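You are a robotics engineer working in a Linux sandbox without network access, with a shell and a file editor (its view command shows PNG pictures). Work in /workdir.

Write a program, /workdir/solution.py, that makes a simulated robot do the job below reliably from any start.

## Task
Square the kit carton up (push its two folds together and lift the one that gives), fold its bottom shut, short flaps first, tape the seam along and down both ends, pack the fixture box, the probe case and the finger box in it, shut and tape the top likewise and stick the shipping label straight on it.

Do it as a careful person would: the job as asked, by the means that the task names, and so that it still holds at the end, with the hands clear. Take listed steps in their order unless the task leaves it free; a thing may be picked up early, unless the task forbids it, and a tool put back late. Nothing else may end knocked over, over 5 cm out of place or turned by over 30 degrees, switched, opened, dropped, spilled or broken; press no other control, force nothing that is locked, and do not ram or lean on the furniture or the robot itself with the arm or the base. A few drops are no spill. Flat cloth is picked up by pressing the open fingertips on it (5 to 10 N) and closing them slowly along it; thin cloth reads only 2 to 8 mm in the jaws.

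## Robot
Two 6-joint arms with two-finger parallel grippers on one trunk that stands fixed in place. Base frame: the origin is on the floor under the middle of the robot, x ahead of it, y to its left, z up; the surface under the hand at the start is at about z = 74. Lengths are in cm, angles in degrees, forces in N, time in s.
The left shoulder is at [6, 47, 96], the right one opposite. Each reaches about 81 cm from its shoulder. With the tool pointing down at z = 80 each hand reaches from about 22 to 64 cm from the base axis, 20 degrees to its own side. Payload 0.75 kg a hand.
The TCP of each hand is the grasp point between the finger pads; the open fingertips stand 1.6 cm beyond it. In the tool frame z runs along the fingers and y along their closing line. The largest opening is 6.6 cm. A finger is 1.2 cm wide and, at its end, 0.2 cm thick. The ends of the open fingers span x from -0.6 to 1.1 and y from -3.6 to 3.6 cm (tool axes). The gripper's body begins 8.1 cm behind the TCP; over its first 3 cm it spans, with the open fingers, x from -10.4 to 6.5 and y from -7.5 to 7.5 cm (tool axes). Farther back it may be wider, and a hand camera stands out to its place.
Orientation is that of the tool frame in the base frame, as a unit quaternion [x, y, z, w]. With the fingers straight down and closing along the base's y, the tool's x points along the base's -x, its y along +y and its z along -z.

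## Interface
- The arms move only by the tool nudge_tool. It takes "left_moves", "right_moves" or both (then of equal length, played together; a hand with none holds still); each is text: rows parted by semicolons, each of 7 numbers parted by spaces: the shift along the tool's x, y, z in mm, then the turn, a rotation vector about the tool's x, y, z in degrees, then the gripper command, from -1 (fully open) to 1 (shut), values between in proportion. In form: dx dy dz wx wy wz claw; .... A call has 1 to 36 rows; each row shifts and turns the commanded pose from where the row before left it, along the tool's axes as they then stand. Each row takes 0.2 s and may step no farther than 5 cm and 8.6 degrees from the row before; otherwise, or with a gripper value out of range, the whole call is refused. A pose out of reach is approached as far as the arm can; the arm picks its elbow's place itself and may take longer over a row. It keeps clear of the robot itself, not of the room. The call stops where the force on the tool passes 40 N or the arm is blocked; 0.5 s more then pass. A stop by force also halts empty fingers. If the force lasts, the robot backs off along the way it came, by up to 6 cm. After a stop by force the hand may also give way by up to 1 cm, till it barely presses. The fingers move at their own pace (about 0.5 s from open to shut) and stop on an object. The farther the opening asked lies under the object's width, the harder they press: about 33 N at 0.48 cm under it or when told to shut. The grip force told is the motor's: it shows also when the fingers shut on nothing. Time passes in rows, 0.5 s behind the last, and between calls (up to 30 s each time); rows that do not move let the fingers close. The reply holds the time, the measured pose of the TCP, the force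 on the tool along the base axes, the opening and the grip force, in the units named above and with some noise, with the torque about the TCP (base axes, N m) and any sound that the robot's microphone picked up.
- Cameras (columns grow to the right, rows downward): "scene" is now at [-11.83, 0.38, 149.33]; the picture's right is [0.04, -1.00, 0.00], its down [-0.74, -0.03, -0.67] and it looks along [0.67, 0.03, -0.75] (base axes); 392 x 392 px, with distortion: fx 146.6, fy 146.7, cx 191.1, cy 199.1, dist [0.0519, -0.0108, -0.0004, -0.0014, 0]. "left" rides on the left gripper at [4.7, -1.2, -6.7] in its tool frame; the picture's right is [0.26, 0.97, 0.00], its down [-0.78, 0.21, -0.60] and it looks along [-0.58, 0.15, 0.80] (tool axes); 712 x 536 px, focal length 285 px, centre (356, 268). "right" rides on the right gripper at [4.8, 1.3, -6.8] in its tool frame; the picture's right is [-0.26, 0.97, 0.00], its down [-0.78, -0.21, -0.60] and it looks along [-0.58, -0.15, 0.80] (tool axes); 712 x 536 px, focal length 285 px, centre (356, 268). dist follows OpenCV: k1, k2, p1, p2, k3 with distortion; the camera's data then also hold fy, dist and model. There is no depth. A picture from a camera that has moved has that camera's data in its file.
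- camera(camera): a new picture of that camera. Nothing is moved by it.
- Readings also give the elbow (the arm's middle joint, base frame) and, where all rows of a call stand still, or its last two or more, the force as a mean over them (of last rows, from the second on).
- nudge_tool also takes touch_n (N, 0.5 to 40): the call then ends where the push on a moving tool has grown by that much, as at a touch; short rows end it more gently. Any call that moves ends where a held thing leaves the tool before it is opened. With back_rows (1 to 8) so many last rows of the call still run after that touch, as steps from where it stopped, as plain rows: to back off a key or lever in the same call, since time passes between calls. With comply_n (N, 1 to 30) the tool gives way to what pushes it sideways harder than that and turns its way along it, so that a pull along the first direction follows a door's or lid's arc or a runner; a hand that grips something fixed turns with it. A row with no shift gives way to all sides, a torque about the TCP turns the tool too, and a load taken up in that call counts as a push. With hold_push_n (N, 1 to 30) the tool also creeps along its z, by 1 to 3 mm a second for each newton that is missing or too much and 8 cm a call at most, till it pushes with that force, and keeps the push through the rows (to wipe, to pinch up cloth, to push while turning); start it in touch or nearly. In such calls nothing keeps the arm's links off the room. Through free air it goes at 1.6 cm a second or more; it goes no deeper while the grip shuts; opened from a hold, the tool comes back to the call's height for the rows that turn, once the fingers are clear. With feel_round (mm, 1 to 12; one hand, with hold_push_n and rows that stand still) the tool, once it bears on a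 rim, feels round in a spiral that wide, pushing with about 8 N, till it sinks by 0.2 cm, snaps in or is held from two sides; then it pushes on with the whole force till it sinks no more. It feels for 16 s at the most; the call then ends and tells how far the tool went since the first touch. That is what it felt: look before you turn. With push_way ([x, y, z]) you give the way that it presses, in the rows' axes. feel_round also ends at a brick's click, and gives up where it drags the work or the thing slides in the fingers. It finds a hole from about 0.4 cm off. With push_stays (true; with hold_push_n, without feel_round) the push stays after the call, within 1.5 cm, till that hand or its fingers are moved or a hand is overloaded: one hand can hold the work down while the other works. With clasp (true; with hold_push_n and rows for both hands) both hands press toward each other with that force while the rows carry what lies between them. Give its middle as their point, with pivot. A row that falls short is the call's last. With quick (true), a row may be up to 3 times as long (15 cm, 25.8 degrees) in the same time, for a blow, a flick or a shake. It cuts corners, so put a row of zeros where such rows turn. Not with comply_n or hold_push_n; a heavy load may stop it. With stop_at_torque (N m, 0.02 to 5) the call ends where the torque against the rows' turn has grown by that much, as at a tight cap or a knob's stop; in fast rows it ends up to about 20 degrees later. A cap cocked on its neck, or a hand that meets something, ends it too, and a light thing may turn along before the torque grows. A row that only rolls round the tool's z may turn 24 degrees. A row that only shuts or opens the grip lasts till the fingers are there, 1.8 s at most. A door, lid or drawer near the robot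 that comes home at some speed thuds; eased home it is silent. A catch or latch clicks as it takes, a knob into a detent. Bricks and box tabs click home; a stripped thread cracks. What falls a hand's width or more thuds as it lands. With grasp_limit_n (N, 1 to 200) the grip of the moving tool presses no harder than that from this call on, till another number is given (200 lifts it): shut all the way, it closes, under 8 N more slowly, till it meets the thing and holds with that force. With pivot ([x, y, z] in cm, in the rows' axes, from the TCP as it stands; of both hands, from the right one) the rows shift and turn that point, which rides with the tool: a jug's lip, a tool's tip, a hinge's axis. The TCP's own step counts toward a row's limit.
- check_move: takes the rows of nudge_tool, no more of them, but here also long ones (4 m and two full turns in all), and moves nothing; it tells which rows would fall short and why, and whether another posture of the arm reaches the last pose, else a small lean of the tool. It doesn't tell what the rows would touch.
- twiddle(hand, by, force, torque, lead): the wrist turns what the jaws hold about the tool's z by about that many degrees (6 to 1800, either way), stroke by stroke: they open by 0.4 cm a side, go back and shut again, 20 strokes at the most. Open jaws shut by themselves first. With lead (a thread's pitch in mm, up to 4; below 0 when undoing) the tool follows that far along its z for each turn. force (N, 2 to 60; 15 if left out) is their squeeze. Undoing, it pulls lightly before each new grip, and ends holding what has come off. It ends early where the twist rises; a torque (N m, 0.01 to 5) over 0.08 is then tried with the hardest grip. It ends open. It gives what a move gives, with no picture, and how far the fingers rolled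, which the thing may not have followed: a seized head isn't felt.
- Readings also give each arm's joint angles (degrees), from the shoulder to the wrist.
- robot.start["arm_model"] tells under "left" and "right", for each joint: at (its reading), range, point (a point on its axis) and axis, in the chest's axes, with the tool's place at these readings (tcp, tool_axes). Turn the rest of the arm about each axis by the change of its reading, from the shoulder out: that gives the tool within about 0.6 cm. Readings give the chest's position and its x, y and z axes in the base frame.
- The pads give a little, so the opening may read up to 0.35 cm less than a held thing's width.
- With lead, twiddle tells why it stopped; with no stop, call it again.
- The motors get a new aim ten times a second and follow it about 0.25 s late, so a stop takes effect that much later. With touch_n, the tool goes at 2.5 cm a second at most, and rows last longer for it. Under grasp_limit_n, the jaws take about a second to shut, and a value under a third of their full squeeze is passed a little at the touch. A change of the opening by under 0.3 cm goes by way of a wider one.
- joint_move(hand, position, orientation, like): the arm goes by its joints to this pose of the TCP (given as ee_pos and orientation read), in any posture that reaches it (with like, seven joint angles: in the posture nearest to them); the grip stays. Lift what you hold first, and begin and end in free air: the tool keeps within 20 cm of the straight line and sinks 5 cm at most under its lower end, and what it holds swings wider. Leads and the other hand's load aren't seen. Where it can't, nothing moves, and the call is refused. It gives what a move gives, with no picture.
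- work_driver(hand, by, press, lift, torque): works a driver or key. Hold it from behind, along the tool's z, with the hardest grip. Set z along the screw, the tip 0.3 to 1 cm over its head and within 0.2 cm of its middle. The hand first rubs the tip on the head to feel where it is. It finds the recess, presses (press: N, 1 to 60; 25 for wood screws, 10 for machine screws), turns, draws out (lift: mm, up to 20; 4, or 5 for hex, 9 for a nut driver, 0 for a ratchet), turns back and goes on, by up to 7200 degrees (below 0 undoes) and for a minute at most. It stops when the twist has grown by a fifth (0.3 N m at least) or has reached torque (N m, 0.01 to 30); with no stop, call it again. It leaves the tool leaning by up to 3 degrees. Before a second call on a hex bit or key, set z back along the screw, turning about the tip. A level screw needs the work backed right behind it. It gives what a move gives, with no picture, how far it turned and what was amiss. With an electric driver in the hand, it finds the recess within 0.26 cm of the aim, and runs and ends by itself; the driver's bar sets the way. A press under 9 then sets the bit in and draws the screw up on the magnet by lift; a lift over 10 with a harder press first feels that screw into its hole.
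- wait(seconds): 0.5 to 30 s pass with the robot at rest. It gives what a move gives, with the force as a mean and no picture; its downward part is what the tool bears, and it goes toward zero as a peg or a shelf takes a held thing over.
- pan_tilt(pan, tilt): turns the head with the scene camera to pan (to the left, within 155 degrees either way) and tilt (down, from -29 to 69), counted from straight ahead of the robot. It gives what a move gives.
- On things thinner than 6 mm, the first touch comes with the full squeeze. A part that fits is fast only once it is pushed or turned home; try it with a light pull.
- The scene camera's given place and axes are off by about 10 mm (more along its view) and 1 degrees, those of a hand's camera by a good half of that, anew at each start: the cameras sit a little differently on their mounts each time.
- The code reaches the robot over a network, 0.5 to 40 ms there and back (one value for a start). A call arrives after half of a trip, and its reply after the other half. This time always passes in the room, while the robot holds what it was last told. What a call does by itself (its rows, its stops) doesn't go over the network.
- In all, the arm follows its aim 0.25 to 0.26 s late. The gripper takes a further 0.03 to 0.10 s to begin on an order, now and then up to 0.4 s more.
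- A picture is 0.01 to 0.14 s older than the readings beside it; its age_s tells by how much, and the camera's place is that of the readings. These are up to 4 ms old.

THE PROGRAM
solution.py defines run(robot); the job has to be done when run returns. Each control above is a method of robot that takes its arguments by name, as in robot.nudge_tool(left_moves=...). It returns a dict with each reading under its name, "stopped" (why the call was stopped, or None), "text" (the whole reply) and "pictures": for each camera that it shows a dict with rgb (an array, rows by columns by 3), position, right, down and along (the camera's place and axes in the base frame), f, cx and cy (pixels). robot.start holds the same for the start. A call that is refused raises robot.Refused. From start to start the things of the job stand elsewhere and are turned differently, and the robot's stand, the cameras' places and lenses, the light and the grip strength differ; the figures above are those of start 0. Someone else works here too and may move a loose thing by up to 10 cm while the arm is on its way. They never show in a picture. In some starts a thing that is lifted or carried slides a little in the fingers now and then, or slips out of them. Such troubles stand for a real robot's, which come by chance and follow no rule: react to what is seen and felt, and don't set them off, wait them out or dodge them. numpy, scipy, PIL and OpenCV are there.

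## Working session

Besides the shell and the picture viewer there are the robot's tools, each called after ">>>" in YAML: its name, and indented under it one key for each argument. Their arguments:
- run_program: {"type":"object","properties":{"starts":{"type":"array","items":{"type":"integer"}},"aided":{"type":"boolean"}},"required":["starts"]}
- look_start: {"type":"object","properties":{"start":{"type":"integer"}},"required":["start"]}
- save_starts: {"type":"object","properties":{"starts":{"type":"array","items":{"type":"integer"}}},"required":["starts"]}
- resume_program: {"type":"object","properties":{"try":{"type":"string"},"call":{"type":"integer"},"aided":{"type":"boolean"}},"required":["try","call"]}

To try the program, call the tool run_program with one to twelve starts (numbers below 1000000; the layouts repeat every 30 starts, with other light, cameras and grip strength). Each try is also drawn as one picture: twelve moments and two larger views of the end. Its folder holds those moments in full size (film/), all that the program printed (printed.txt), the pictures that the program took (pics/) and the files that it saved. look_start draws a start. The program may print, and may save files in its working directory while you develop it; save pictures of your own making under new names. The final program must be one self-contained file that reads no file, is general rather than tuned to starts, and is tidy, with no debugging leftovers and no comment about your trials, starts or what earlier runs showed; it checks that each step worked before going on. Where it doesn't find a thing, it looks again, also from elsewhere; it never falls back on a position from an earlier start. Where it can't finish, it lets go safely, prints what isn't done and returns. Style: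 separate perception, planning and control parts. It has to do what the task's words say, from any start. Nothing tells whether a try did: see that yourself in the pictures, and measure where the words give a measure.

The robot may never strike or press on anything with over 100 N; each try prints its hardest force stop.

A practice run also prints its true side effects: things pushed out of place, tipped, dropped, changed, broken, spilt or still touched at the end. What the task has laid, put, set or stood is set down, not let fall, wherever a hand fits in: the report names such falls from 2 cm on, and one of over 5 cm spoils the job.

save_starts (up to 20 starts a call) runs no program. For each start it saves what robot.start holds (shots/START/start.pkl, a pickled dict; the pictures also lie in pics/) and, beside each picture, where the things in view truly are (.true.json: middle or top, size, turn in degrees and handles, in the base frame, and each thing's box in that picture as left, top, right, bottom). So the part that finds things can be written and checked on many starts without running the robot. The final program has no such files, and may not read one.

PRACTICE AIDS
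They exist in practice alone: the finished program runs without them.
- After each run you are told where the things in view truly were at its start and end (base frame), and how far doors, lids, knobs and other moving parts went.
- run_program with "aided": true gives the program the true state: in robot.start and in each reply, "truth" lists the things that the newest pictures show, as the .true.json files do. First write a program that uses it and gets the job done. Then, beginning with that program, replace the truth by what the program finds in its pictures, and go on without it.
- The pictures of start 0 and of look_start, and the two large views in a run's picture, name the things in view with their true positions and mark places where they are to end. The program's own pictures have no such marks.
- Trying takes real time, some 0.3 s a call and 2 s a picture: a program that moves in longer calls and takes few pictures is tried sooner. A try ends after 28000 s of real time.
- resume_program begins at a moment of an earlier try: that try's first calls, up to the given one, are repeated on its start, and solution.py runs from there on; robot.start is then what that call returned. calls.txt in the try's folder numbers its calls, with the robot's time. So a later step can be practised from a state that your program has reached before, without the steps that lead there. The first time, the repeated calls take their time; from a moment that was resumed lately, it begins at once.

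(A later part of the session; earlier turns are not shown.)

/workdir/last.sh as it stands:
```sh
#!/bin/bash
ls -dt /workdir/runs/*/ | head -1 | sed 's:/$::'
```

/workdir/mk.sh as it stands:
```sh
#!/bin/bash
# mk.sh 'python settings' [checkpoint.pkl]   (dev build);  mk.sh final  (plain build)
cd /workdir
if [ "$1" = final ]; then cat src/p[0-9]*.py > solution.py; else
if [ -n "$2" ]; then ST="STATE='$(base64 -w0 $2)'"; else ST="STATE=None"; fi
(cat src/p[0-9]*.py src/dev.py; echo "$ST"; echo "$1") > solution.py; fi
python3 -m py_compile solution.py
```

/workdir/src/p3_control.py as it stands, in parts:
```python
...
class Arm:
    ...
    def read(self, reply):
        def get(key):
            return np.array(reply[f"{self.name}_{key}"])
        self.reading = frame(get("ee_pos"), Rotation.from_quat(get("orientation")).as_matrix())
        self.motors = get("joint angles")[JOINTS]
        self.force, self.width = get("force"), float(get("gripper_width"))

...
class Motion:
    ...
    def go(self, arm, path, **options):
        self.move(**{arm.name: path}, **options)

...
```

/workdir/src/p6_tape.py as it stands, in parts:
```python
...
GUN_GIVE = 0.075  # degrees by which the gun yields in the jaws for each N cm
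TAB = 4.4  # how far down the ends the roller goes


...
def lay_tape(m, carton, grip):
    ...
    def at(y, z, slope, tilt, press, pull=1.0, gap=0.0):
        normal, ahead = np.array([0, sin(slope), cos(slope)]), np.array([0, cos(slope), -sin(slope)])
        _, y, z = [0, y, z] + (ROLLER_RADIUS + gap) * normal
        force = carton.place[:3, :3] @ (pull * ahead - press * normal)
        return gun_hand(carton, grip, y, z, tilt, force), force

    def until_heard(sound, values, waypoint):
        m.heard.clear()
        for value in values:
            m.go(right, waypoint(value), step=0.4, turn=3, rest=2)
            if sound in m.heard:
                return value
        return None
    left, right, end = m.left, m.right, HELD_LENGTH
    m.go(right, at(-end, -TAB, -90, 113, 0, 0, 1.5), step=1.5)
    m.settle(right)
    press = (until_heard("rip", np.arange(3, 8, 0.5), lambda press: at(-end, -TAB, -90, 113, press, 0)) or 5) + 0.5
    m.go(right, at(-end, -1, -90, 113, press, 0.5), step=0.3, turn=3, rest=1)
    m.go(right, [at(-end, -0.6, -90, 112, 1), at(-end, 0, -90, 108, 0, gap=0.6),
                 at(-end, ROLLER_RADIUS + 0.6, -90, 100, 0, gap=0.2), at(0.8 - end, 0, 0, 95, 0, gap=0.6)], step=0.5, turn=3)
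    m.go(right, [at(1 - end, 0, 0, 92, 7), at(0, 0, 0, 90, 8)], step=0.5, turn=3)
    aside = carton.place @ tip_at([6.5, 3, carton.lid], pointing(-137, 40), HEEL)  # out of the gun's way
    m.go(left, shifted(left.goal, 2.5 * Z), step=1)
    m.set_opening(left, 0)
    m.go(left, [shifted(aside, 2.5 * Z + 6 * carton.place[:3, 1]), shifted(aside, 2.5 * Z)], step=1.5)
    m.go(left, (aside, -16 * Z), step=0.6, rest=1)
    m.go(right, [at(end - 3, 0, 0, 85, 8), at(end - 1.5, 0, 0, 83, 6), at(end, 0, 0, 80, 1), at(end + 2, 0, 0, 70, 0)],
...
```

```bash
cd /workdir && cat src/p8_job.py src/dev.py; cat res.sh; cat lib.py | head -80
```

```text
# ======================================================================================
# Planning: the job
# ======================================================================================

HOME = np.array([35.0, -18, 117, 0, 71, 0])  # clear of the work and of the head's view
SURVEY = {  # postures well above the table that tell the joints' offsets apart
    "left": [[52, 52, 40, 34, 90, 110], [64, 0, 116, -46, 30, 48], [74, 34, 58, -28, 106, -38], [44, 32, 76, -20, 82, -94],
             [38, 52, 46, 42, 70, -84], [14, -30, 154, 62, 46, -138], [-10, 2, 110, 52, 76, -116]],
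    "right": [[20, -24, 144, 72, 24, -42], [-6, 32, 90, 46, 88, -118], [-18, -14, 152, 54, 66, -154], [64, 26, 90, -22, 88, -34],
              [60, -12, 124, -48, 26, 30], [60, 48, 48, -40, 84, 62], [42, 42, 46, 30, 108, 74]]}
SAFE_HEIGHT = 30.0  # over the table, and over the carton however it stands


class Job:
    """The steps of the job. Each looks first, checks its result, and can be begun again after a failure."""

    def __init__(self, robot):
        self.m = Motion(robot)
        self.sight = Sight(self.m)
        self.carton = None
        self.gun = None  # while the gun is in hand: where it lay, and the hand's pose on it

    def steps(self):
        def shut(end, place):
            return [(f"fold the {end}'s short flaps", self.shut_short_flaps), (f"shut and tape the {end}", self.seal),
                    ("set the carton straight", lambda: self.set_at(place))]
        return [("find the carton", self.survey), ("square the carton up", self.square),
                ("stand it bottom up", lambda: self.turn_to(BOTTOM_UP)), *shut("bottom", on_table(43, -6)),
                ("turn it over", lambda: self.turn_to(UPRIGHT)), ("spread its flaps", self.open_top),
                *[(f"pack the {berth.box.name}", lambda berth=berth: self.pack(berth)) for berth in BERTHS],
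                *shut("top", LABELLING_PLACE), ("stick the label on", self.stick_label), ("rub the label down", self.smooth_label),
                ("withdraw the hands", self.go_home)]

    # Looking

    def go_home(self, hands=HANDS):
        for name in hands:
            self.m.set_opening(self.m.arms[name], OPEN_WIDTH)
        self.m.travel(SAFE_HEIGHT, **{name: self.m.arms[name].forward(HOME) for name in hands})

    def locate_carton(self, hands=HANDS, others=()):
        """Looks at the carton from the sides; it should be as last known, or else like one of the others. Gives the views."""
        m = self.m
        for dip in (72, 62, 80):
            middle, paths = shifted(self.carton.place, self.carton.middle * Z)[:3, 3], {}
            for arm in (m.arms[name] for name in hands):
                m.set_opening(arm, OPEN_WIDTH)
                paths[arm.name] = self.sight.viewpoint(arm, middle, pointing(heading_of(middle - arm.shoulder) - 10 * arm.side, dip), 40)
            m.travel(SAFE_HEIGHT, **paths)
            views = [self.sight.view(name) for name in hands]
            carton, share = fit_carton(views, [self.carton, *others])
            if share > 0.7:
                self.carton = carton
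                return views
            self.go_home(hands)
            carton, share = fit_carton([self.sight.view("scene")], [self.carton, *others], 14)
            self.carton = carton if share > 0.7 else self.carton
        raise Failure("the carton doesn't look as it should")

    def confirm_carton(self):
        """Makes sure, with the hands about to touch it, that the carton hasn't been moved."""
        seen, share = fit_carton([self.sight.view("scene")], [self.carton], 14)
        if share > 0.7 and distance(seen.place, self.carton.place)[0] > 2:
            self.carton = seen
            raise Failure("the carton has been moved")

    def lookouts(self, arm):
        """Views of a hand's side of the table: from the head, and then from the hand as it sweeps over it."""
        self.go_home([arm.name])
        yield self.sight.view("scene")
        for x, y in ((42, 30), (54, 24), (54, 42), (34, 42), (34, 18), (54, 8)):
            target = np.array([x, arm.side * y, TABLE])
            self.m.travel(SAFE_HEIGHT, **{arm.name: self.sight.viewpoint(arm, target, pointing(heading_of(target - arm.shoulder), 80), 40)})
            yield self.sight.view(arm.name)

    def approach(self, arm, thing, axes_for, away):
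        """Finds a thing outside the carton and looks at it from near by until two looks agree. Gives its pose."""
        def allowed(points):
            return ~self.carton.holds(points)
        for view in self.lookouts(arm):
            pose, score = find_thing(view, thing, [43, 26 * arm.side, thing.height], (21, 30), allowed)
            for _ in range(3 if score > SEEN else 0):
                self.m.travel(RIM + 6, **{arm.name: self.sight.viewpoint(arm, pose[:3, 3], axes_for(pose), away)})
                seen, score = find_thing(self.sight.view(arm.name), thing, pose[:3, 3], (11, 11), allowed)
                if score > SEEN / 2 and agree(thing, seen, pose, 1.5):
                    return seen
                if score < SEEN:
                    break
                pose = seen
        raise Failure(f"the {thing.name} isn't to be found")

    # Steps

    def survey(self):
        """Finds the flat carton, and calibrates arms and cameras on it."""
        m = self.m
        for arm in m.arms.values():
            m.jump(arm, arm.angles)
        m.move(m.left.swing_to(HOME), m.right.swing_to(HOME))
        for pan, tilt in ((0, 56), (15, 48), (-15, 48), (0, 48)):
            views = [self.sight.view("scene")]
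            flat = find_flat_carton(views[0])
            if flat:
                break
            m.call("pan_tilt", pan=pan, tilt=tilt)
        else:
            raise Failure("no flat carton is to be seen")
        for arm in m.arms.values():
            for posture in SURVEY[arm.name]:
                m.go(arm, arm.swing_to(np.array(posture, float)), rest=2)
                views.append(self.sight.view(arm.name))
            m.go(arm, arm.swing_to(HOME))
        self.carton, shares = calibrate(views + [self.sight.view("scene")], flat)
        for arm in m.arms.values():
            m.jump(arm, arm.angles)
        if len(shares) < 12 or min(shares[0], shares[-1], np.percentile(shares, 15)) < 0.6:
            raise Failure("the views of the flat carton don't agree")

    def square(self):
        if self.carton.shear > FLAT:
            self.locate_carton(others=self.half_open())
        square_up(self.m, self.carton, self.confirm_carton)
        self.carton = lock_square(self.m)
        self.locate_carton(others=self.half_open())
        if self.carton.shear < 76:
            raise Failure("the carton hasn't stayed square")

    def half_open(self):
        return [Carton(self.carton.place @ frame(-7 * Y), LYING, shear) for shear in (FLAT, 30)]

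    def turn_to(self, turns):
        while self.carton.turns < turns:
            before = self.carton
            self.carton = carry(self.m, before, TURNING_PLACES[before.turns + 1], 1, self.confirm_carton)
            self.locate_carton(others=[before])
            if self.carton.turns == before.turns:
                raise Failure("the carton hasn't turned")

    def set_at(self, place):
        self.carton = carry(self.m, self.carton, place, 0, self.confirm_carton)
        self.locate_carton()

    def open_top(self):
        self.carton = spread_flaps(self.m, self.carton, self.confirm_carton)
        self.locate_carton()
        if max(self.carton.upper[:2]) > -7:
            raise Failure("the long flaps haven't stayed apart")

    def shut_short_flaps(self):
        self.carton = fold_short_flaps(self.m, self.carton, self.confirm_carton)
        self.locate_carton()

    def seal(self):
        """Folds the upper long flaps and tapes the seam."""
        m = self.m
        self.carton = fold_long_flaps(m, self.carton, self.confirm_carton)
        self.locate_carton(["right"])
        gun = self.approach(m.right, GUN, lambda pose: pose[:3, :3] @ pointing(0, 90), 32)
        gun = grasp_gun(m, gun, self.carton)
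        self.gun = gun, GUN_GRIP
        raise_gun(m, gun, self.carton)
        held, score = search(self.sight.view("left"), HELD_GUN, m.right.pose @ inv(GUN_GRIP) @ frame(GUN_HOLD), [1.2, 0, 1, 0, 30, 0])
        if score < SEEN:
            raise Failure("the tape gun isn't seen in the hand")
        self.gun = gun, frame(GUN_HOLD) @ inv(held) @ m.right.pose
        lay_tape(m, self.carton, self.gun[1])
        return_gun(m, self.gun[0], self.carton)
        self.gun = None
        end = apply(self.carton.place, [0, -HALF_LENGTH, self.carton.lid - 2])
        m.travel(SAFE_HEIGHT, right=self.sight.viewpoint(m.right, end, pointing(115, 58), 24))
        views = [self.sight.view("right")] + self.locate_carton(others=[self.carton.folded(45, 92)])
        if min(tape_shows(views, self.carton)) < 0.7:
            raise Failure("the tape doesn't cover the seam and both ends")

    def pack(self, berth):
        m, arm, box = self.m, self.m.arms[berth.hand], berth.box
        pose = self.approach(arm, box, lambda pose: box_grasp(arm, berth, pose, self.carton)[:3, :3], 24)
        pack_box(m, berth, box_grasp(arm, berth, pose, self.carton), self.carton)
        self.locate_carton()
        self.go_home()

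    def stick_label(self):
        m = self.m
        label = self.approach(m.left, LABEL, lambda pose: pose[:3, :3] @ pointing(0, 60, -90), 22)
        peel_label(m, label)
        lay_label(m, self.carton)

    def smooth_label(self):
        views = self.locate_carton()
        middle = apply(self.carton.place, [0, 0, self.carton.lid])
        label, score = max((find_thing(view, LABEL, middle, (9, 9)) for view in views), key=lambda found: found[1])
        if score < SEEN:
            raise Failure("the label isn't on the carton")
        rub_label(self.m, self.carton, label)

    # Failures

    def let_go(self):
        """Frees the hands from whatever they touch or hold."""
        m = self.m
        for arm in m.arms.values():
            arm.restart()
        m.move(**{arm.name: shifted(arm.goal, 4 * Z - 2 * arm.goal[:3, 2]) for arm in m.arms.values()}, step=1)
        if self.gun:
            m.go(m.right, m.right.raised(m.right.goal, TABLE + self.carton.lid + 24), step=1.5)
            return_gun(m, self.gun[0], self.carton)
            self.gun = None
        m.move(**{arm.name: arm.raised(arm.goal, TABLE + SAFE_HEIGHT) for arm in m.arms.values()}, step=2)
        for arm in m.arms.values():
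            m.jump(arm, arm.angles)


def run(robot):
    job = Job(robot)
    steps = job.steps()
    for done, (name, step) in enumerate(steps):
        for tries_left in (2, 1, 0):
            try:
                step()
                break
            except Failure as failure:
                print(f"Trying to {name}: {failure}.")
                job.let_go()
                if not tries_left:
                    print("Not done: " + "; ".join(name for name, _ in steps[done:]) + ".")
                    return
    print("The carton is packed, taped and labelled.")

import pickle,base64,sys,time,zlib,traceback
np.set_printoptions(precision=2, suppress=True, linewidth=200)
LOG=open('log.txt','w')
def log(*a): print(*a,file=LOG,flush=True)
VERBOSE=set();SPLIT=set();SHOOT=();STOP=None;TRIES=9
class Spy:
    def __init__(s,robot): s.robot=robot;s.start=robot.start;s.n=0;s.truth=robot.start.get('truth',[]);s.Refused=robot.Refused;s.pics=[];s.job=None;s.t=0
    def __getattr__(s,name):
        def f(**a):
            r=getattr(s.robot,name)(**a);s.n+=1;s.truth=r.get('truth',s.truth);s.t=r.get('t',s.t);s.gf=r.get('right_grasp_force',0) or getattr(s,'gf',0);m=s.job.m
            if name=='camera':
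                p=dict(r['pictures'][a['camera']]);p['rgb']=cv2.imencode('.jpg',p['rgb'],[1,97,cv2.IMWRITE_JPEG_SAMPLING_FACTOR,cv2.IMWRITE_JPEG_SAMPLING_FACTOR_444])[1]
                c=s.job.sight.cameras[a['camera']]
                s.pics.append(dict(n=s.n,cam=a['camera'],pic=p,truth=s.truth,pose={h:x.pose for h,x in m.arms.items()},motors={h:x.motors for h,x in m.arms.items()},carton=s.job.carton and s.job.carton.__dict__,cal=(c.grey,c.mount,c.arm and c.arm.offset,c.arm and c.arm.lean),by=[f.name for f in traceback.extract_stack()][-5:-3]))
            for l in r['text'].split('\n'):
                k=l.split(':')[0]
                if l and not (k.startswith(('left_','right_','chest','head','truth','taken','stops so')) or k=='t' or 'joints allow' in k): log('   #%d !'%s.n,l[:170])
            return r
        return f
    def T(s,name):
        for t in s.truth:
            if t['name']==name: return t
    def angles(s):
        o=[]
        for t in sorted(s.truth,key=lambda t:t['name']):
            if 'now' in t and t['name'][:3]=='kit' and (abs(t['now'])>.5) and t['name'][11:] not in ('back wall','right wall'): o.append('%s=%.0f'%(''.join(w[0] for w in t['name'].split()[2:] if w!='flap'),t['now']))
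        f,b=s.T('kit carton'),s.T('kit carton back wall')
        if f and b: o.append('%s'%((np.array(f['centre'])+b['centre'])/2).round(1))
        return ' '.join(o)
def show(m,tag='',hands=HANDS):
    o='#%d %s'%(m.robot.n,tag)
    for h in hands:
        a=m.arms[h];P=a.pose
        o+=' %s p%s e%s %.0fd F%s w%.1f'%(h[0],P[:3,3].round(1),a.off_goal(a.contact).round(1),distance(P,a.goal)[1],a.force.round().astype(int),a.width)
    log('    ',' '.join(o.split()),'|',m.robot.angles())
ARM_MODEL={'left': {'at': [35.4, 6.08, 0.0, 98.85, 0.0, 76.32, 35.24], 'range': [[-175.0, 175.0], [-104.0, 70.0], [0.0, 0.0], [2.0, 178.0], [-175.0, 175.0], [-105.0, 126.0], [-175.0, 175.0]], 'point': [[6.0, 47.0, -4.8], [6.0, 47.0, 0.0], [6.0, 47.0, 0.0], [13.42, 41.73, 29.2], [29.17, 30.53, 24.05], [37.05, 24.94, 21.47], [36.86, 25.07, 11.0]], 'axis': [[0.0, 0.0, -1.0], [0.5793, 0.8151, 0.0], [0.0, 0.0, 0.0], [0.5793, 0.8151, 0.0], [-0.7876, 0.5597, 0.2577], [0.5793, 0.8151, -0.0001], [0.0178, -0.0126, 0.9998]], 'slides': [False, False, False, False, False, False, False], 'tcp': [36.7, 25.19, 1.5], 'tool_axes': [[-0.9999, 0.0019, 0.0171], [0.0021, 0.9999, 0.0125], [-0.017, 0.0126, -0.9998]]}, 'right': {'at': [53.34, 23.82, 0.0, 73.41, 0.01, 84.13, 53.1], 'range': [[-175.0, 175.0], [-104.0, 70.0], [0.0, 0.0], [2.0, 178.0], [-175.0, 175.0], [-105.0, 126.0], [-175.0, 175.0]], 'point': [[6.0, -47.0, -4.81], [6.0, -47.0, 0.0], [6.0, -47.0, 0.0], [16.49, -32.91, 25.04], [28.33, -16.99, 22.52], [34.25, -9.03, 21.26], [34.1, -9.23, 10.79]], 'axis': [[0.0, 0.0, 1.0], [-0.8022, 0.597, 0.0], [0.0, 0.0, 0.0], [-0.8022, 0.597, 0.0], [0.5923, 0.7959, -0.1259], [-0.8022, 0.597, 0.0002], [-0.0144, -0.019, -0.9997]], 'slides': [False, False, False, False, False, False, False], 'tcp': [33.97, -9.41, 1.29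], 'tool_axes': [[-0.9999, -0.0034, 0.0137], [-0.0036, 0.9998, -0.019], [-0.0136, -0.019, -0.9997]]}}
def hand_points(width=6.6):
    P=[]
    for s in (-1,1):
        for z,x0,x1,t in ((1.6,-.6,.6,.2),(-1,-1.5,1.4,.9),(-3.5,-2.4,2.1,1.6),(-6,-3.3,2.8,2.3),(-8,-3,3,2.3)):
            P+=[[x,s*(width/2+y),z] for x in (x0,x1) for y in (0,t)]
    box=lambda xs,ys,zs:[[x,y,z] for x in xs for y in ys for z in zs]
    P+=box((-3,3),(-7.5,-3.7,0,3.7,7.5),(-11,-8))+box((-10.4,-6),(-2.2,2.2),(-13.5,-9))+box((4,6.5),(-1.5,1.5),(-9.5,-7))+box((-3,3),(-3,3),(-14,-17,-20,-23))
    return np.array(P,float)
def arm_points(a,q,width=6.6):
    T,p,_=a.chain(q);L=np.array([p[i]+(p[j]-p[i])*s for i,j in ((1,2),(2,4)) for s in np.linspace(0,1,11)])
    Hp=hand_points(width)
    if a.load[0]>3: Hp=np.r_[Hp,apply(inv(GUN_GRIP),[[x,y,z] for x,y in ((15,-6),(15,-3),(11,-6),(7,-5.5),(3,-4.6),(8.7,1),(3.3,6.2),(-2,1)) for z in (-2.9,2.9)]+[[x,y,z] for x in (-15.3,-12,-9,-6) for y in (-2.7,-.6) for z in (-1.5,1.5)])]
    return np.r_[apply(T,Hp),L],np.r_[np.zeros(len(Hp)),np.full(len(L),3.5)]
def audit(m,trace):
    """trace: list of (qL,wL,qR,wR) per row"""
    o=[];tr=trace
    for k,a in enumerate((m.left,m.right)):
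        Q=np.array([t[2*k] for t in tr])
        if abs(Q-Q[0]).max()<1e-6: continue
        mg=[a.margin(q) for q in Q];i=int(np.argmin(mg));st=abs(np.diff(Q,axis=0)).max()
        if mg[i]<4 or st>25: o.append('%s margin %.0f at %s step %.0f'%(a.name,mg[i],Q[i].round(),st))
        z=min((arm_points(a,t[2*k],t[2*k+1])[0][20*2:20*2+52,2]).min() for t in tr)
        if z<75: o.append('%s body z %.1f'%(a.name,z))
    dm=99
    for t in tr:
        (P,r),(Q,s)=arm_points(m.left,t[0],t[1]),arm_points(m.right,t[2],t[3]);dm=min(dm,(np.linalg.norm(P[:,None]-Q,axis=2)-r[:,None]-s).min())
    if dm<2.5: o.append('arms %.1f apart'%dm)
    if o: log('   AUDIT #%d'%(m.robot.n+1),'; '.join(o))
_row=Arm.row
def _rowspy(a,goal,push):
    if not hasattr(a,'tr') or not a.tr: a.tr=[a.goal_angles]
    r=_row(a,goal,push);a.tr.append(a.goal_angles);return r
Arm.row=_rowspy
_call=Motion.call
def _callspy(m,control,**k):
    if control=='nudge_tool':
        T=[getattr(a,'tr',None) or [a.goal_angles] for a in (m.left,m.right)];w=[(1-a.claw)*3.3 for a in (m.left,m.right)]
        audit(m,[(T[0][min(i,len(T[0])-1)],w[0],T[1][min(i,len(T[1])-1)],w[1]) for i in range(max(map(len,T)))])
        m.left.tr=m.right.tr=None
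    return _call(m,control,**k)
Motion.call=_callspy

def wrapfn(name,after):
    f=globals()[name]
    def g(*a,**k):
        r=f(*a,**k);after(r,*a);return r
    globals()[name]=g
def cs(c): return ' '.join(('(%.1f %.1f) %.1f t%d sh%.0f %s %s'%(*c.place[:2,3],heading_of(c.place[:3,0]),c.turns,c.shear,np.round(c.bottom).astype(int),np.round(c.top).astype(int))).split())
SPY=[]
wrapfn('fit_carton',lambda r,V,G,*_:log('  #%d fit'%SPY[0].n,len(V),'%.2f'%r[1],*((cs(r[0]),'|',SPY[0].angles()) if V[0].camera.arm else ('scene',(inv(G[0].place)@r[0].place)[:2,3]))))
wrapfn('calibrate',lambda r,V,f:log('  cal',cs(r[0]),np.array(r[1]),'|',SPY[0].angles(),*[c.arm.offset for c in dict.fromkeys(v.camera for v in V) if c.arm]))
def _s(r,v,th,*a):
    if th is HELD_GUN: log('  held',(inv(a[0])@r[0])[:3,3],turn_of((inv(a[0])@r[0])[:3,:3]))
    t=SPY[0].T(th.name.replace('tape gun','red tape gun'))
    log('  #%d see'%SPY[0].n,th.name,'hand' if v.camera.arm else 'scene','%.2f'%r[1],r[0][:3,3].round(1),'%.0f t%.0f'%(heading_of(r[0][:3,0]),np.degrees(np.arccos(min(1,r[0][2,2])))),'|',t and (t['centre'],t['yaw'],t['tilt']))
wrapfn('search',_s)
wrapfn('tape_shows',lambda r,*a:log('  tape',np.array(r)))
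_move=Motion.move
def _movespy(m,left=None,right=None,**k):
    try: _move(m,left,right,**k)
    finally:
        st=[f.name for f in traceback.extract_stack()][:-1];st=[n for n in st if n not in('go','play','grip','_movespy','_playspy')]
        if 'gun' in VERBOSE and right is not None and m.right.load[0]: log('     #%d'%m.robot.n,gunline(m))
        elif st[-1] in VERBOSE: show(m,st[-1],[h for h,p in zip(HANDS,(left,right)) if p is not None])
Motion.move=_movespy
_play=Motion.play
def _playspy(m,*stages,**k):
    if traceback.extract_stack()[-2].name not in SPLIT: return _play(m,*stages,**k)
    for s in stages:
        _play(m,s,**k)
        for c in SHOOT: m.picture(c)
Motion.play=_playspy
def state(job,k,spy):
    return pickle.dumps(dict(n=spy.n,k=k,arms={h:{a:b for a,b in x.__dict__.items() if a!='tr'} for h,x in job.m.arms.items()},cams={h:{a:b for a,b in c.__dict__.items() if a!='arm'} for h,c in job.sight.cameras.items()},job={a:(b.__dict__ if a=='carton' and b else b) for a,b in job.__dict__.items() if a not in('m','sight')}))
_init=Job.__init__;_steps=Job.steps;_run=run
class Done(BaseException): pass
def _jobinit(job,spy):
    spy.job=job;job.first=0
    if not STATE: return _init(job,spy)
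    st=pickle.loads(base64.b64decode(STATE));spy.n=st['n'];real=spy.start;spy.start=dict(real,arm_model=ARM_MODEL,pictures={});_init(job,spy)
    for h,a in job.m.arms.items(): a.__dict__.update(st['arms'][h]);a.read(real)
    for h,d in st['cams'].items(): c=job.sight.cameras[h]=Camera.__new__(Camera);c.__dict__.update(d,arm=job.m.arms.get(h))
    job.__dict__.update(st['job']);job.carton=Carton(**st['job']['carton']);job.first=st['k']
def _stepsspy(job):
    spy=job.m.robot
    def w(k,name,f):
        def g():
            if STOP is not None and k>=STOP: open('ck_%d.pkl'%k,'wb').write(state(job,k,spy));log('END before',k,'call',spy.n);raise Done
            if k not in seen: open('ck_%d.pkl'%k,'wb').write(state(job,k,spy))
            seen.add(k);job.k=k;log('STEP',k,name,'call',spy.n,'t=%.0f'%spy.t)
            try: f()
            except Failure as e:
                log('FAIL',e);show(job.m);fails.append(1)
                if len(fails)>=TRIES: raise Done
                raise
        return g
    seen=set();fails=[]
    return [(n,w(k,n,f)) for k,(n,f) in enumerate(_steps(job))][job.first:]
Job.__init__=_jobinit;Job.steps=_stepsspy
def run(robot):
    spy=Spy(robot);SPY[:]=[spy]
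    try: _run(spy)
    except Done: pass
    finally: log('calls',spy.n,'t',spy.t,'cpu %.0f'%time.process_time());pickle.dump(spy.pics,open('pics.pkl','wb'))
def est_force(a):
    """force at the contact point, from the servo's deflection"""
    q=a.angles;aimq=a.inverse(a.lean@a.sent,a.goal_angles-a.offset);tau=np.radians(aimq-a.motors-a.lead(q,np.zeros(3)))*STIFFNESS
    T,p,ax=a.chain(q);J=np.cross(ax,apply(T,a.contact)-p)/100;W=1/np.radians(FRICTION)/STIFFNESS
    return np.linalg.lstsq(J*W[:,None],tau*W,rcond=None)[0]
def gunline(m):
    S=m.robot;t,f,b=S.T('red tape gun'),S.T('kit carton'),S.T('kit carton back wall');a=m.right;c=S.job.carton
    o='F%s w%.2f'%((c.place[:3,:3].T@est_force(a)).round(1),a.width)
    if S.job.gun:
        G=inv(c.place)@a.pose@inv(S.job.gun[1]);o+=' nom%s t%.0f'%((apply(G,ROLLER)-c.lid*Z).round(1),heading_of(-G[1:3,0]))
    if t and f and b:
        mid=(np.array(f['centre'])+b['centre'])/2;P=inv(on_table(*mid[:2],heading_of(c.place[:3,0])));C=apply(P,t['centre']);v=apply(P,t['handles'][0])-C
        tl=heading_of(v[1:])+np.degrees(np.arctan2(1.65,9.25));o+=' true%s t%.0f sw%.0f'%((C+gun_axes(tl)@ROLLER-c.lid*Z-2*v[0]*X*.76).round(1),tl,np.degrees(np.arcsin(v[0]/9.4)))
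    return o
_lay=lay_tape
def lay_tape(m,c,g):
    job=m.robot.job;open('ck_t.pkl','wb').write(state(job,job.k,m.robot));log('  CK t call',m.robot.n,'grip %.1f'%m.robot.gf)
    if 'gun' in VERBOSE: m.picture('scene')
    _lay(m,c,g)
#!/bin/bash
# see log only
cd /workdir; R=$(./last.sh); echo $R; cat $R/log.txt | cut -c1-${1:-200} | uniq; tail -n 5 $R/printed.txt
import glob,pickle,json,time,sys
for f in sorted(glob.glob('/workdir/src/p[0-9]*.py')): exec(compile(open(f).read(),f,'exec'),globals())
np.set_printoptions(precision=2,suppress=True,linewidth=200)
DQ0=dict(right=[-1.67,0.03,-0.07,3.68,1.2,0.72],left=[0,0.89,-1.31,-0.74,2.22,-0.14])
CAM0=dict(right=[0.08,0.02,-0.12,0.2,0.53,0.62],left=[-0.39,0.36,-1.55,-0.11,0.26,0.12])
def start(n=0): return pickle.load(open('/workdir/shots/%d/start.pkl'%n,'rb'))
def last(): 
    import os;return max(glob.glob('/workdir/runs/*/'),key=os.path.getmtime).rstrip('/')
def views(run,st=None,cal=None):
    """cal: {name:(offset,mount)}"""
    st=st or start(0);A={h:Arm(h,st) for h in HANDS};o=[]
    C={n:Camera(st['pictures'][n],A.get(n)) for n in ('scene',)+HANDS}
    if cal is None: cal={h:(DQ0[h],twist(CAM0[h])) for h in HANDS}
    for n,(dq,mt,*ln) in cal.items():
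        C[n].mount=mt
        if n in A: A[n].offset=np.array(dq);A[n].lean=ln[0] if ln else np.eye(4)
    for p in pickle.load(open(run+'/pics.pkl','rb')):
        a=A.get(p['cam'])
        if a: a.motors=p['motors'][p['cam']]
        v=View(p['pic'],C[p['cam']]);v.info=p;v.rgb=np.asarray(p['pic']['rgb']);v.T={t['name']:t for t in p['truth']};o.append(v)
    return o
def data(n,cal={}):
    r='/workdir/runs/057_start%d'%n;return views(r,pickle.load(open(r+'/start.pkl','rb')),cal)
def grid(im,hx,hy,k):
    im=im[::-1].copy()
    for x in range(-int(hx),int(hx)+1):
        c=int(round((x+hx)*k));im[::4,c]=(0,255,255) if x%5==0 else (0,110,110)
        if x%5==0: cv2.putText(im,str(x),(c+2,12),0,.45,(255,255,0),1)
    for y in range(-int(hy),int(hy)+1):
        r=int(round((hy-y)*k));im[r,::4]=(0,255,255) if y%5==0 else (0,110,110)
        if y%5==0: cv2.putText(im,str(y),(2,r-2),0,.45,(255,255,0),1)
    return im
def save(im,name='a'): cv2.imwrite('/workdir/v/%s.png'%name,np.ascontiguousarray(im[...,::-1]))
def gamma(im,g=.7): return (255*(im/255.)**g).astype(np.uint8)
def u8(c): return np.clip(140*np.maximum(c,0)**.8,0,255).astype(np.uint8)
def truth(n):
    D={}
    for f in glob.glob('/workdir/shots/%d/pics/*.true.json'%n):
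        d=json.load(open(f));D.update({t['name']:t for t in (d if isinstance(d,list) else d['things'])})
    return D
def draw(v,blocks=(),rays=None,k=1.,tag='',crop=None,size=None,gaps=None):
    """picture with blocks and rays; crop=(centre point, half px)"""
    im=u8(v.colour);o=np.zeros(2)
    if crop is not None:
        c=v.project(crop[0]);h=crop[1];k=size/2/h;o=c-h
        im=cv2.warpAffine(im,np.array([[k,0,-k*o[0]+(k-1)/2],[0,k,-k*o[1]+(k-1)/2]]),(size,size),flags=cv2.INTER_LINEAR)
    else: im=cv2.resize(im,None,fx=k,fy=k,interpolation=cv2.INTER_AREA if k<1 else cv2.INTER_LINEAR)
    px=lambda p:((p-o+.5)*k-.5)
    for T,h in blocks:
        for a,b in zip(SIDE_A,SIDE_B):
            P=v.project(apply(T,((a+b)+np.linspace(-1,1,8)[:,None]*np.cross(a,b))*h));P=P[P[:,0]!=-1000]
            if len(P)>1: cv2.polylines(im,[np.clip(px(P)*16,-1e6,1e6).astype(np.int32)],False,(0,230,0),1,cv2.LINE_AA,4)
    if rays is not None and len(rays):
        for i,p in enumerate(px(v.project(apply(v.pose,rays*20)))):
            cv2.circle(im,tuple(int(t) for t in p.round()),1,(255,0,0) if gaps is None or abs(gaps[i])>1.5 else (0,80,255),-1)
    if v.camera.arm and v.pose[2,1]>0: im=im[::-1,::-1].copy()
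    cv2.putText(im,str(tag),(3,14),0,.5,(255,255,0),1);return im
def sheet(ims,cols,name='a'):
    h,w=max(i.shape[0] for i in ims),max(i.shape[1] for i in ims)
    ims=[cv2.copyMakeBorder(i,0,h-i.shape[0],0,w-i.shape[1],0) for i in ims];ims+=[0*ims[0]]*(-len(ims)%cols)
    save(np.vstack([np.hstack(ims[i:i+cols]) for i in range(0,len(ims),cols)]),name)

def shots(run=None,st=None):
    """views of a run with the calibration as it stood"""
    run=run or last();st=st or start(int(run.split('start')[-1])%30);o=[]
    for p in pickle.load(open(run+'/pics.pkl','rb')):
        c=Camera.__new__(Camera);c.arm=Arm(p['cam'],st) if p['cam'] in HANDS else None
        c.grey,c.mount=p['cal'][:2]
        if c.arm: c.arm.offset,c.arm.lean=p['cal'][2:];c.arm.motors=p['motors'][p['cam']]
        pic=dict(p['pic']);pic['rgb']=cv2.imdecode(pic['rgb'],1)
        v=View(pic,c);v.info=p;v.n=p['n'];v.rgb=pic['rgb'];v.T={t['name']:t for t in p['truth']};v.carton=p['carton'] and Carton(**p['carton']);o.append(v)
    return o
```

```bash
cd /workdir && python3 - <<'E'
p='src/p6_tape.py';s=open(p).read()
old=s[s.index("    press = (until_heard(\"rip\""):s.index("    m.go(right, [at(-end, -0.6")]
new='''    m.go(right, at(-end, -TAB, -90, 113, END_PRESS, 0), step=0.4, rest=3)
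    m.go(right, at(-end, -1, -90, 113, END_PRESS, 0.5), step=0.3, turn=3, rest=1)
'''
s=s.replace(old,new).replace("5.7","END_PRESS").replace("TAB = 4.4  # how far down the ends the roller goes","TAB = 4.4  # how far down the ends the roller goes\nEND_PRESS = 5.7")
open(p,'w').write(s)
E
grep -n "END_PRESS" src/p6_tape.py; ./mk.sh 'VERBOSE={"gun"};TRIES=1' runs/067_start1/ck_4.pkl; grep -n "STEP\|CK" runs/067_start1/log.txt
```

```text
10:END_PRESS = 5.7
102:    m.go(right, at(-end, -TAB, -90, 113, END_PRESS, 0), step=0.4, rest=3)
103:    m.go(right, at(-end, -1, -90, 113, END_PRESS, 0.5), step=0.3, turn=3, rest=1)
114:    m.go(right, [at(end, -0.8, 90, 42, 0, gap=0.8), at(end, -1.2, 90, 36, END_PRESS)], step=0.5, turn=3, rest=3)
115:    m.go(right, at(end, -TAB, 90, 37, END_PRESS), step=0.4, turn=3)
117:        end, -TAB, 90, tilt, END_PRESS, 0, max(0, (gun_axes(tilt) @ (ROLLER - BLADE))[1] - ROLLER_RADIUS)))
1:STEP 3 fold the bottom's short flaps call 111 t=0
4:STEP 4 shut and tape the bottom call 125 t=230
14:  CK t call 165 grip 21.2
```

>>> resume_program:
  try: "067_start1"
  call: 125
  aided: true

```text
start 1: the program ran to its end; ended at 546 s after 170 calls; force stops 0; side effects: pk label feed is still touched; picture: runs/068_start1/film.png
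truly, at the start (base frame, cm): kit carton middle [43.0, 3.5, 74.2], turned -90.0 degrees; fixture box middle [30.1, 26.3, 76.2], turned 98.0 degrees; kit carton inside top [38.5, 3.5, 82.8], turned -90.0 degrees; probe case middle [63.9, 19.1, 75.4], turned -93.0 degrees; finger box middle [35.7, -32.4, 75.7], turned -115.0 degrees; shipping label middle [50.7, 30.0, 81.5], turned -88.0 degrees; kit carton back bottom flap middle [33.6, -13.5, 75.2], turned to 0.0 degrees (shut 90.0, open 0.0); kit carton back wall middle [43.0, -13.5, 75.2], turned to 178.0 degrees (shut 90.0, open 0.0); label feeder middle [53.3, 30.1, 77.7], turned -88.0 degrees; kit carton left wall middle [43.0, 7.0, 74.9], turned to 2.0 degrees (shut 90.0, open 0.0); kit carton left bottom flap middle [34.0, 7.0, 74.9], turned to 0.0 degrees (shut 90.0, open 0.0); kit carton front bottom flap middle [33.6, 3.5, 74.2], turned to 0.0 degrees (shut 90.0, open 0.0); kit carton left top flap middle [52.0, 7.0, 74.9], turned to 0.0 degrees (shut 90.0, open 0.0); kit carton back top flap middle [52.4, -13.5, 75.2], turned to 0.0 degrees (shut 90.0, open 0.0); kit carton front top flap middle [52.4, 3.5, 74.2], turned to 0.0 degrees (shut 90.0, open 0.0)
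truly, at the end (base frame, cm): kit carton middle [44.9, -1.0, 79.2], turned -92.0 degrees; fixture box middle [30.1, 26.3, 76.2], turned 98.0 degrees; kit carton inside top [36.3, -0.8, 74.8], turned -92.0 degrees; probe case middle [59.1, 11.1, 75.4], turned -93.0 degrees; finger box middle [35.7, -32.4, 75.7], turned -115.0 degrees; shipping label middle [50.7, 30.0, 81.5], turned -88.0 degrees; label feeder middle [53.3, 30.1, 77.7], turned -88.0 degrees; kit carton right top flap middle [35.9, -13.3, 88.2], turned to -0.0 degrees (shut 90.0, open 0.0); kit carton back top flap middle [26.5, -1.1, 88.5], turned to -14.7 degrees (shut 90.0, open 0.0); kit carton right wall middle [35.8, -13.3, 79.2], turned to 87.7 degrees (shut 90.0, open 0.0); kit carton left wall middle [36.6, 11.1, 79.2], turned to 87.7 degrees (shut 90.0, open 0.0); kit carton front top flap middle [46.0, -1.1, 88.5], turned to -15.1 degrees (shut 90.0, open 0.0); kit carton left bottom flap middle [36.6, 6.8, 74.6], turned to 89.9 degrees (shut 90.0, open 0.0); kit carton left top flap middle [36.6, 11.1, 88.2], turned to 0.0 degrees (shut 90.0, open 0.0); kit carton back wall middle [27.6, -1.1, 79.2], turned to 92.3 degrees (shut 90.0, open 0.0); kit carton front bottom flap middle [40.6, -0.9, 74.2], turned to 90.2 degrees (shut 90.0, open 0.0)
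truly, parts that move: kit carton back bottom flap turns from 90 (shut) to 0 (open) degrees: 0 at the start, -3.5 to 90.3 on the way, 90.1 at the end; kit carton back wall turns from 90 (shut) to 0 (open) degrees: 178 at the start, 87.9 to 178 on the way, 92.3 at the end; kit carton left wall turns from 90 (shut) to 0 (open) degrees: 2 at the start, 2 to 92.1 on the way, 87.7 at the end; kit carton left bottom flap turns from 90 (shut) to 0 (open) degrees: 0 at the start, 0 to 172 on the way, 89.9 at the end; kit carton front bottom flap turns from 90 (shut) to 0 (open) degrees: 0 at the start, -1.4 to 90.3 on the way, 90.2 at the end; kit carton left top flap turns from 90 (shut) to 0 (open) degrees: 0 at the start, 0 to 0 on the way, 0 at the end; kit carton back top flap turns from 90 (shut) to 0 (open) degrees: 0 at the start, -35.7 to 5.8 on the way, -14.7 at the end; kit carton front top flap turns from 90 (shut) to 0 (open) degrees: 0 at the start, -36.5 to 1.4 on the way, -15.1 at the end
```

```bash
cd /workdir && ./res.sh 220
```

```text
/workdir/runs/068_start1
STEP 4 shut and tape the bottom call 125 t=0
  #130 fit 1 0.89 scene [-0.5   0.03]
  #142 fit 1 0.96 (38.0 -9.9) 52.8 t1 sh87 [90 90 92 92] [3 1 1 0] | bb=90 bt=3 fb=90 ft=-1 lb=92 lw=88 rb=92 [37.4 -9.8 87.6]
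  #146 see tape gun scene 0.56 [ 60.2 -38.9  76.9] 1 t0 | None
  #151 see tape gun hand 0.69 [ 60.9 -38.8  76.9] 1 t0 | None
     #164 F[-1.2  1.1 -0.2] w2.21 nom[-18.1 -34.9   6.9] t58 true[-11.9 -23.2   2.9] t76 sw-31
     #166 F[-1.9  0.7  0.8] w2.21 nom[  0.4 -16.1   4.4] t100 true[  1.6 -16.2   4.5] t99 sw-3
     #167 F[-1.   0.5  0. ] w2.21 nom[  0.2 -16.1   4.2] t100 true[  1.4 -16.1   4.3] t100 sw-3
  held [-0.26 -0.   -0.3 ] [-0.    0.69 -0.  ]
  #168 see tape gun hand 0.78 [ 56.4 -23.4 115.1] 136 t91 | ([56.6, -23.5, 110.2], 131.0, 92)
  CK t call 168 grip 20.6
     #170 F[ 0.4 -0.1  1.2] w2.21 nom[  0.1 -15.3  -4.5] t113 true[  0.7 -15.5  -4.6] t112 sw-1
     #171 F[-0.6 -0.3  1.2] w2.21 nom[  0.1 -15.   -4.8] t113 true[  0.6 -15.2  -5. ] t113 sw-0
     #172 F[ 1.2 -0.5 -0.5] w2.21 nom[ -0.1 -14.9  -4.5] t113 true[  0.7 -15.   -4.7] t113 sw-1
   #173 ! heard: rip
     #173 F[ 1.7  6.7 -2.1] w2.29 nom[ -0.7 -11.9  -3.4] t120 true[ -0.4 -13.6  -4.9] t114 sw0
   #174 ! heard: rip, rip
     #174 F[ 2.   7.2 -2.6] w2.29 nom[ -0.6 -11.9   0.8] t120 true[ -0.1 -13.6  -0.8] t113 sw-1
     #175 F[-0.8 -0.6  1.8] w2.19 nom[ -0.  -10.2   1.7] t97 true[  0.7 -10.6   1.3] t96 sw-1
   #176 ! heard: rip, rip, rip, rip
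     #176 F[ -0.2   0.3 -10.3] w2.20 nom[-0.3  0.   1.5] t90 true[0.1 0.  1.2] t90 sw-1
   #180 ! heard: rip, rip, rip
     #181 F[ 0.8 -0.4 -0.9] w2.19 nom[-0.3 15.6  1.2] t72 true[-0.5 15.4  0.8] t73 sw1
   #182 ! heard: rip
     #182 F[ 2.1 -6.  -1.5] w2.40 nom[-0.4 12.6 -0.2] t32 true[-0.7 13.6 -2.1] t39 sw1
   #183 ! heard: rip
     #183 F[ 2.4 -6.8 -2.7] w2.40 nom[-0.6 12.6 -3.4] t32 true[-1.1 13.5 -5.2] t39 sw1
     #184 F[ 2.5 -7.7 -2.9] w2.45 nom[-0.6 12.3 -3.5] t37 true[-1.5 13.6 -5.4] t45 sw2
   #185 ! heard: snap
     #185 F[ 2.8 -8.1 -4. ] w2.44 nom[-0.5 12.2 -3.4] t41 true[-1.5 13.7 -5.3] t49 sw2
     #186 F[-1.5  0.   0.9] w2.26 nom[-0.2 14.9  3.6] t70 true[-0.2 15.5  2.9] t73 sw-0
     #187 F[-2.4  0.6  1.3] w2.19 nom[ -0.3 -11.9   5. ] t90 true[ -0.1 -11.7   4.4] t91 sw-1
     #190 F[-1.2  1.9  2.8] w2.19 nom[-19.  -34.2   6. ] t59 true[-12.1 -23.7   2. ] t75 sw-30
     #191 F[-0.5  1.  -0.2] w2.18 nom[ -3.  -52.2 -14.7] t43 true[  4.1 -44.  -21. ] t58 sw-38
  #209 fit 2 0.98 (38.0 -10.1) 52.1 t1 sh87 [90 90 92 92] [4 2 0 1] | bb=90 bt=2 fb=90 lb=92 lw=88 rb=92 [37.4 -9.9 87.6]
  tape [1. 1. 1.]
STEP 5 set the carton straight call 209 t=407
  #217 fit 1 0.87 scene [-0.43  0.  ]
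  #228 fit 2 0.99 (43.3 -5.8) 2.3 t1 sh88 [90 89 92 92] [0 2 0 0] | bb=90 fb=90 lb=92 lw=88 rb=92 [42.6 -5.7 87.6]
STEP 6 turn it over call 228 t=436
  #235 fit 1 1.00 scene [ 0.16 -0.32]
  #247 fit 2 0.93 (40.2 -4.1) 1.8 t2 sh88 [90 89 92 92] [-1 1 1 0] | bb=90 bt=1 fb=90 lw=88 [39.6 -4.  82.8]
  #255 fit 1 1.00 scene [-0.4  -0.24]
  #267 fit 2 0.97 (37.2 -0.9) 0.6 t3 sh87 [90 89 92 92] [-1 1 2 0] | bb=90 bt=1 lb=90 lw=88 rb=90 [36.4 -0.8 79.2]
STEP 7 spread its flaps call 267 t=509
   AUDIT #269 arms 1.9 apart
  #273 fit 1 1.00 scene [ 0.25 -0.22]
  #282 fit 2 1.00 (37.0 -1.1) -2.3 t3 sh88 [90 89 92 92] [-16 -15 2 -1] | bb=90 bt=-15 ft=-15 lb=90 lw=88 rb=90 [36.2 -1.  79.2]
STEP 8 pack the probe case call 282 t=528
  #287 see probe case scene 0.74 [65.5 18.6 75.4] -81 t0 | ([63.9, 19.1, 75.4], -93.0, 0)
  #292 see probe case hand 0.56 [64.5 19.2 75.4] -91 t0 | ([63.9, 19.1, 75.4], -93.0, 0)
FAIL the probe case isn't in the jaws
     #295 l p[64.2 19.8 76.2] e[ 0. 0.2 -0.1] 1d F[-9 3 2] w0.0 r p[ 28.2 -15.9 106. ] e[0.3 0.1 0.1] 0d F[-2 -1 -1] w6.5 | bt=-15 fb=90 ft=-15 lb=90 lw=88 [36.2 -1.  79.2]
calls 295 t 546.2 cpu 13
```

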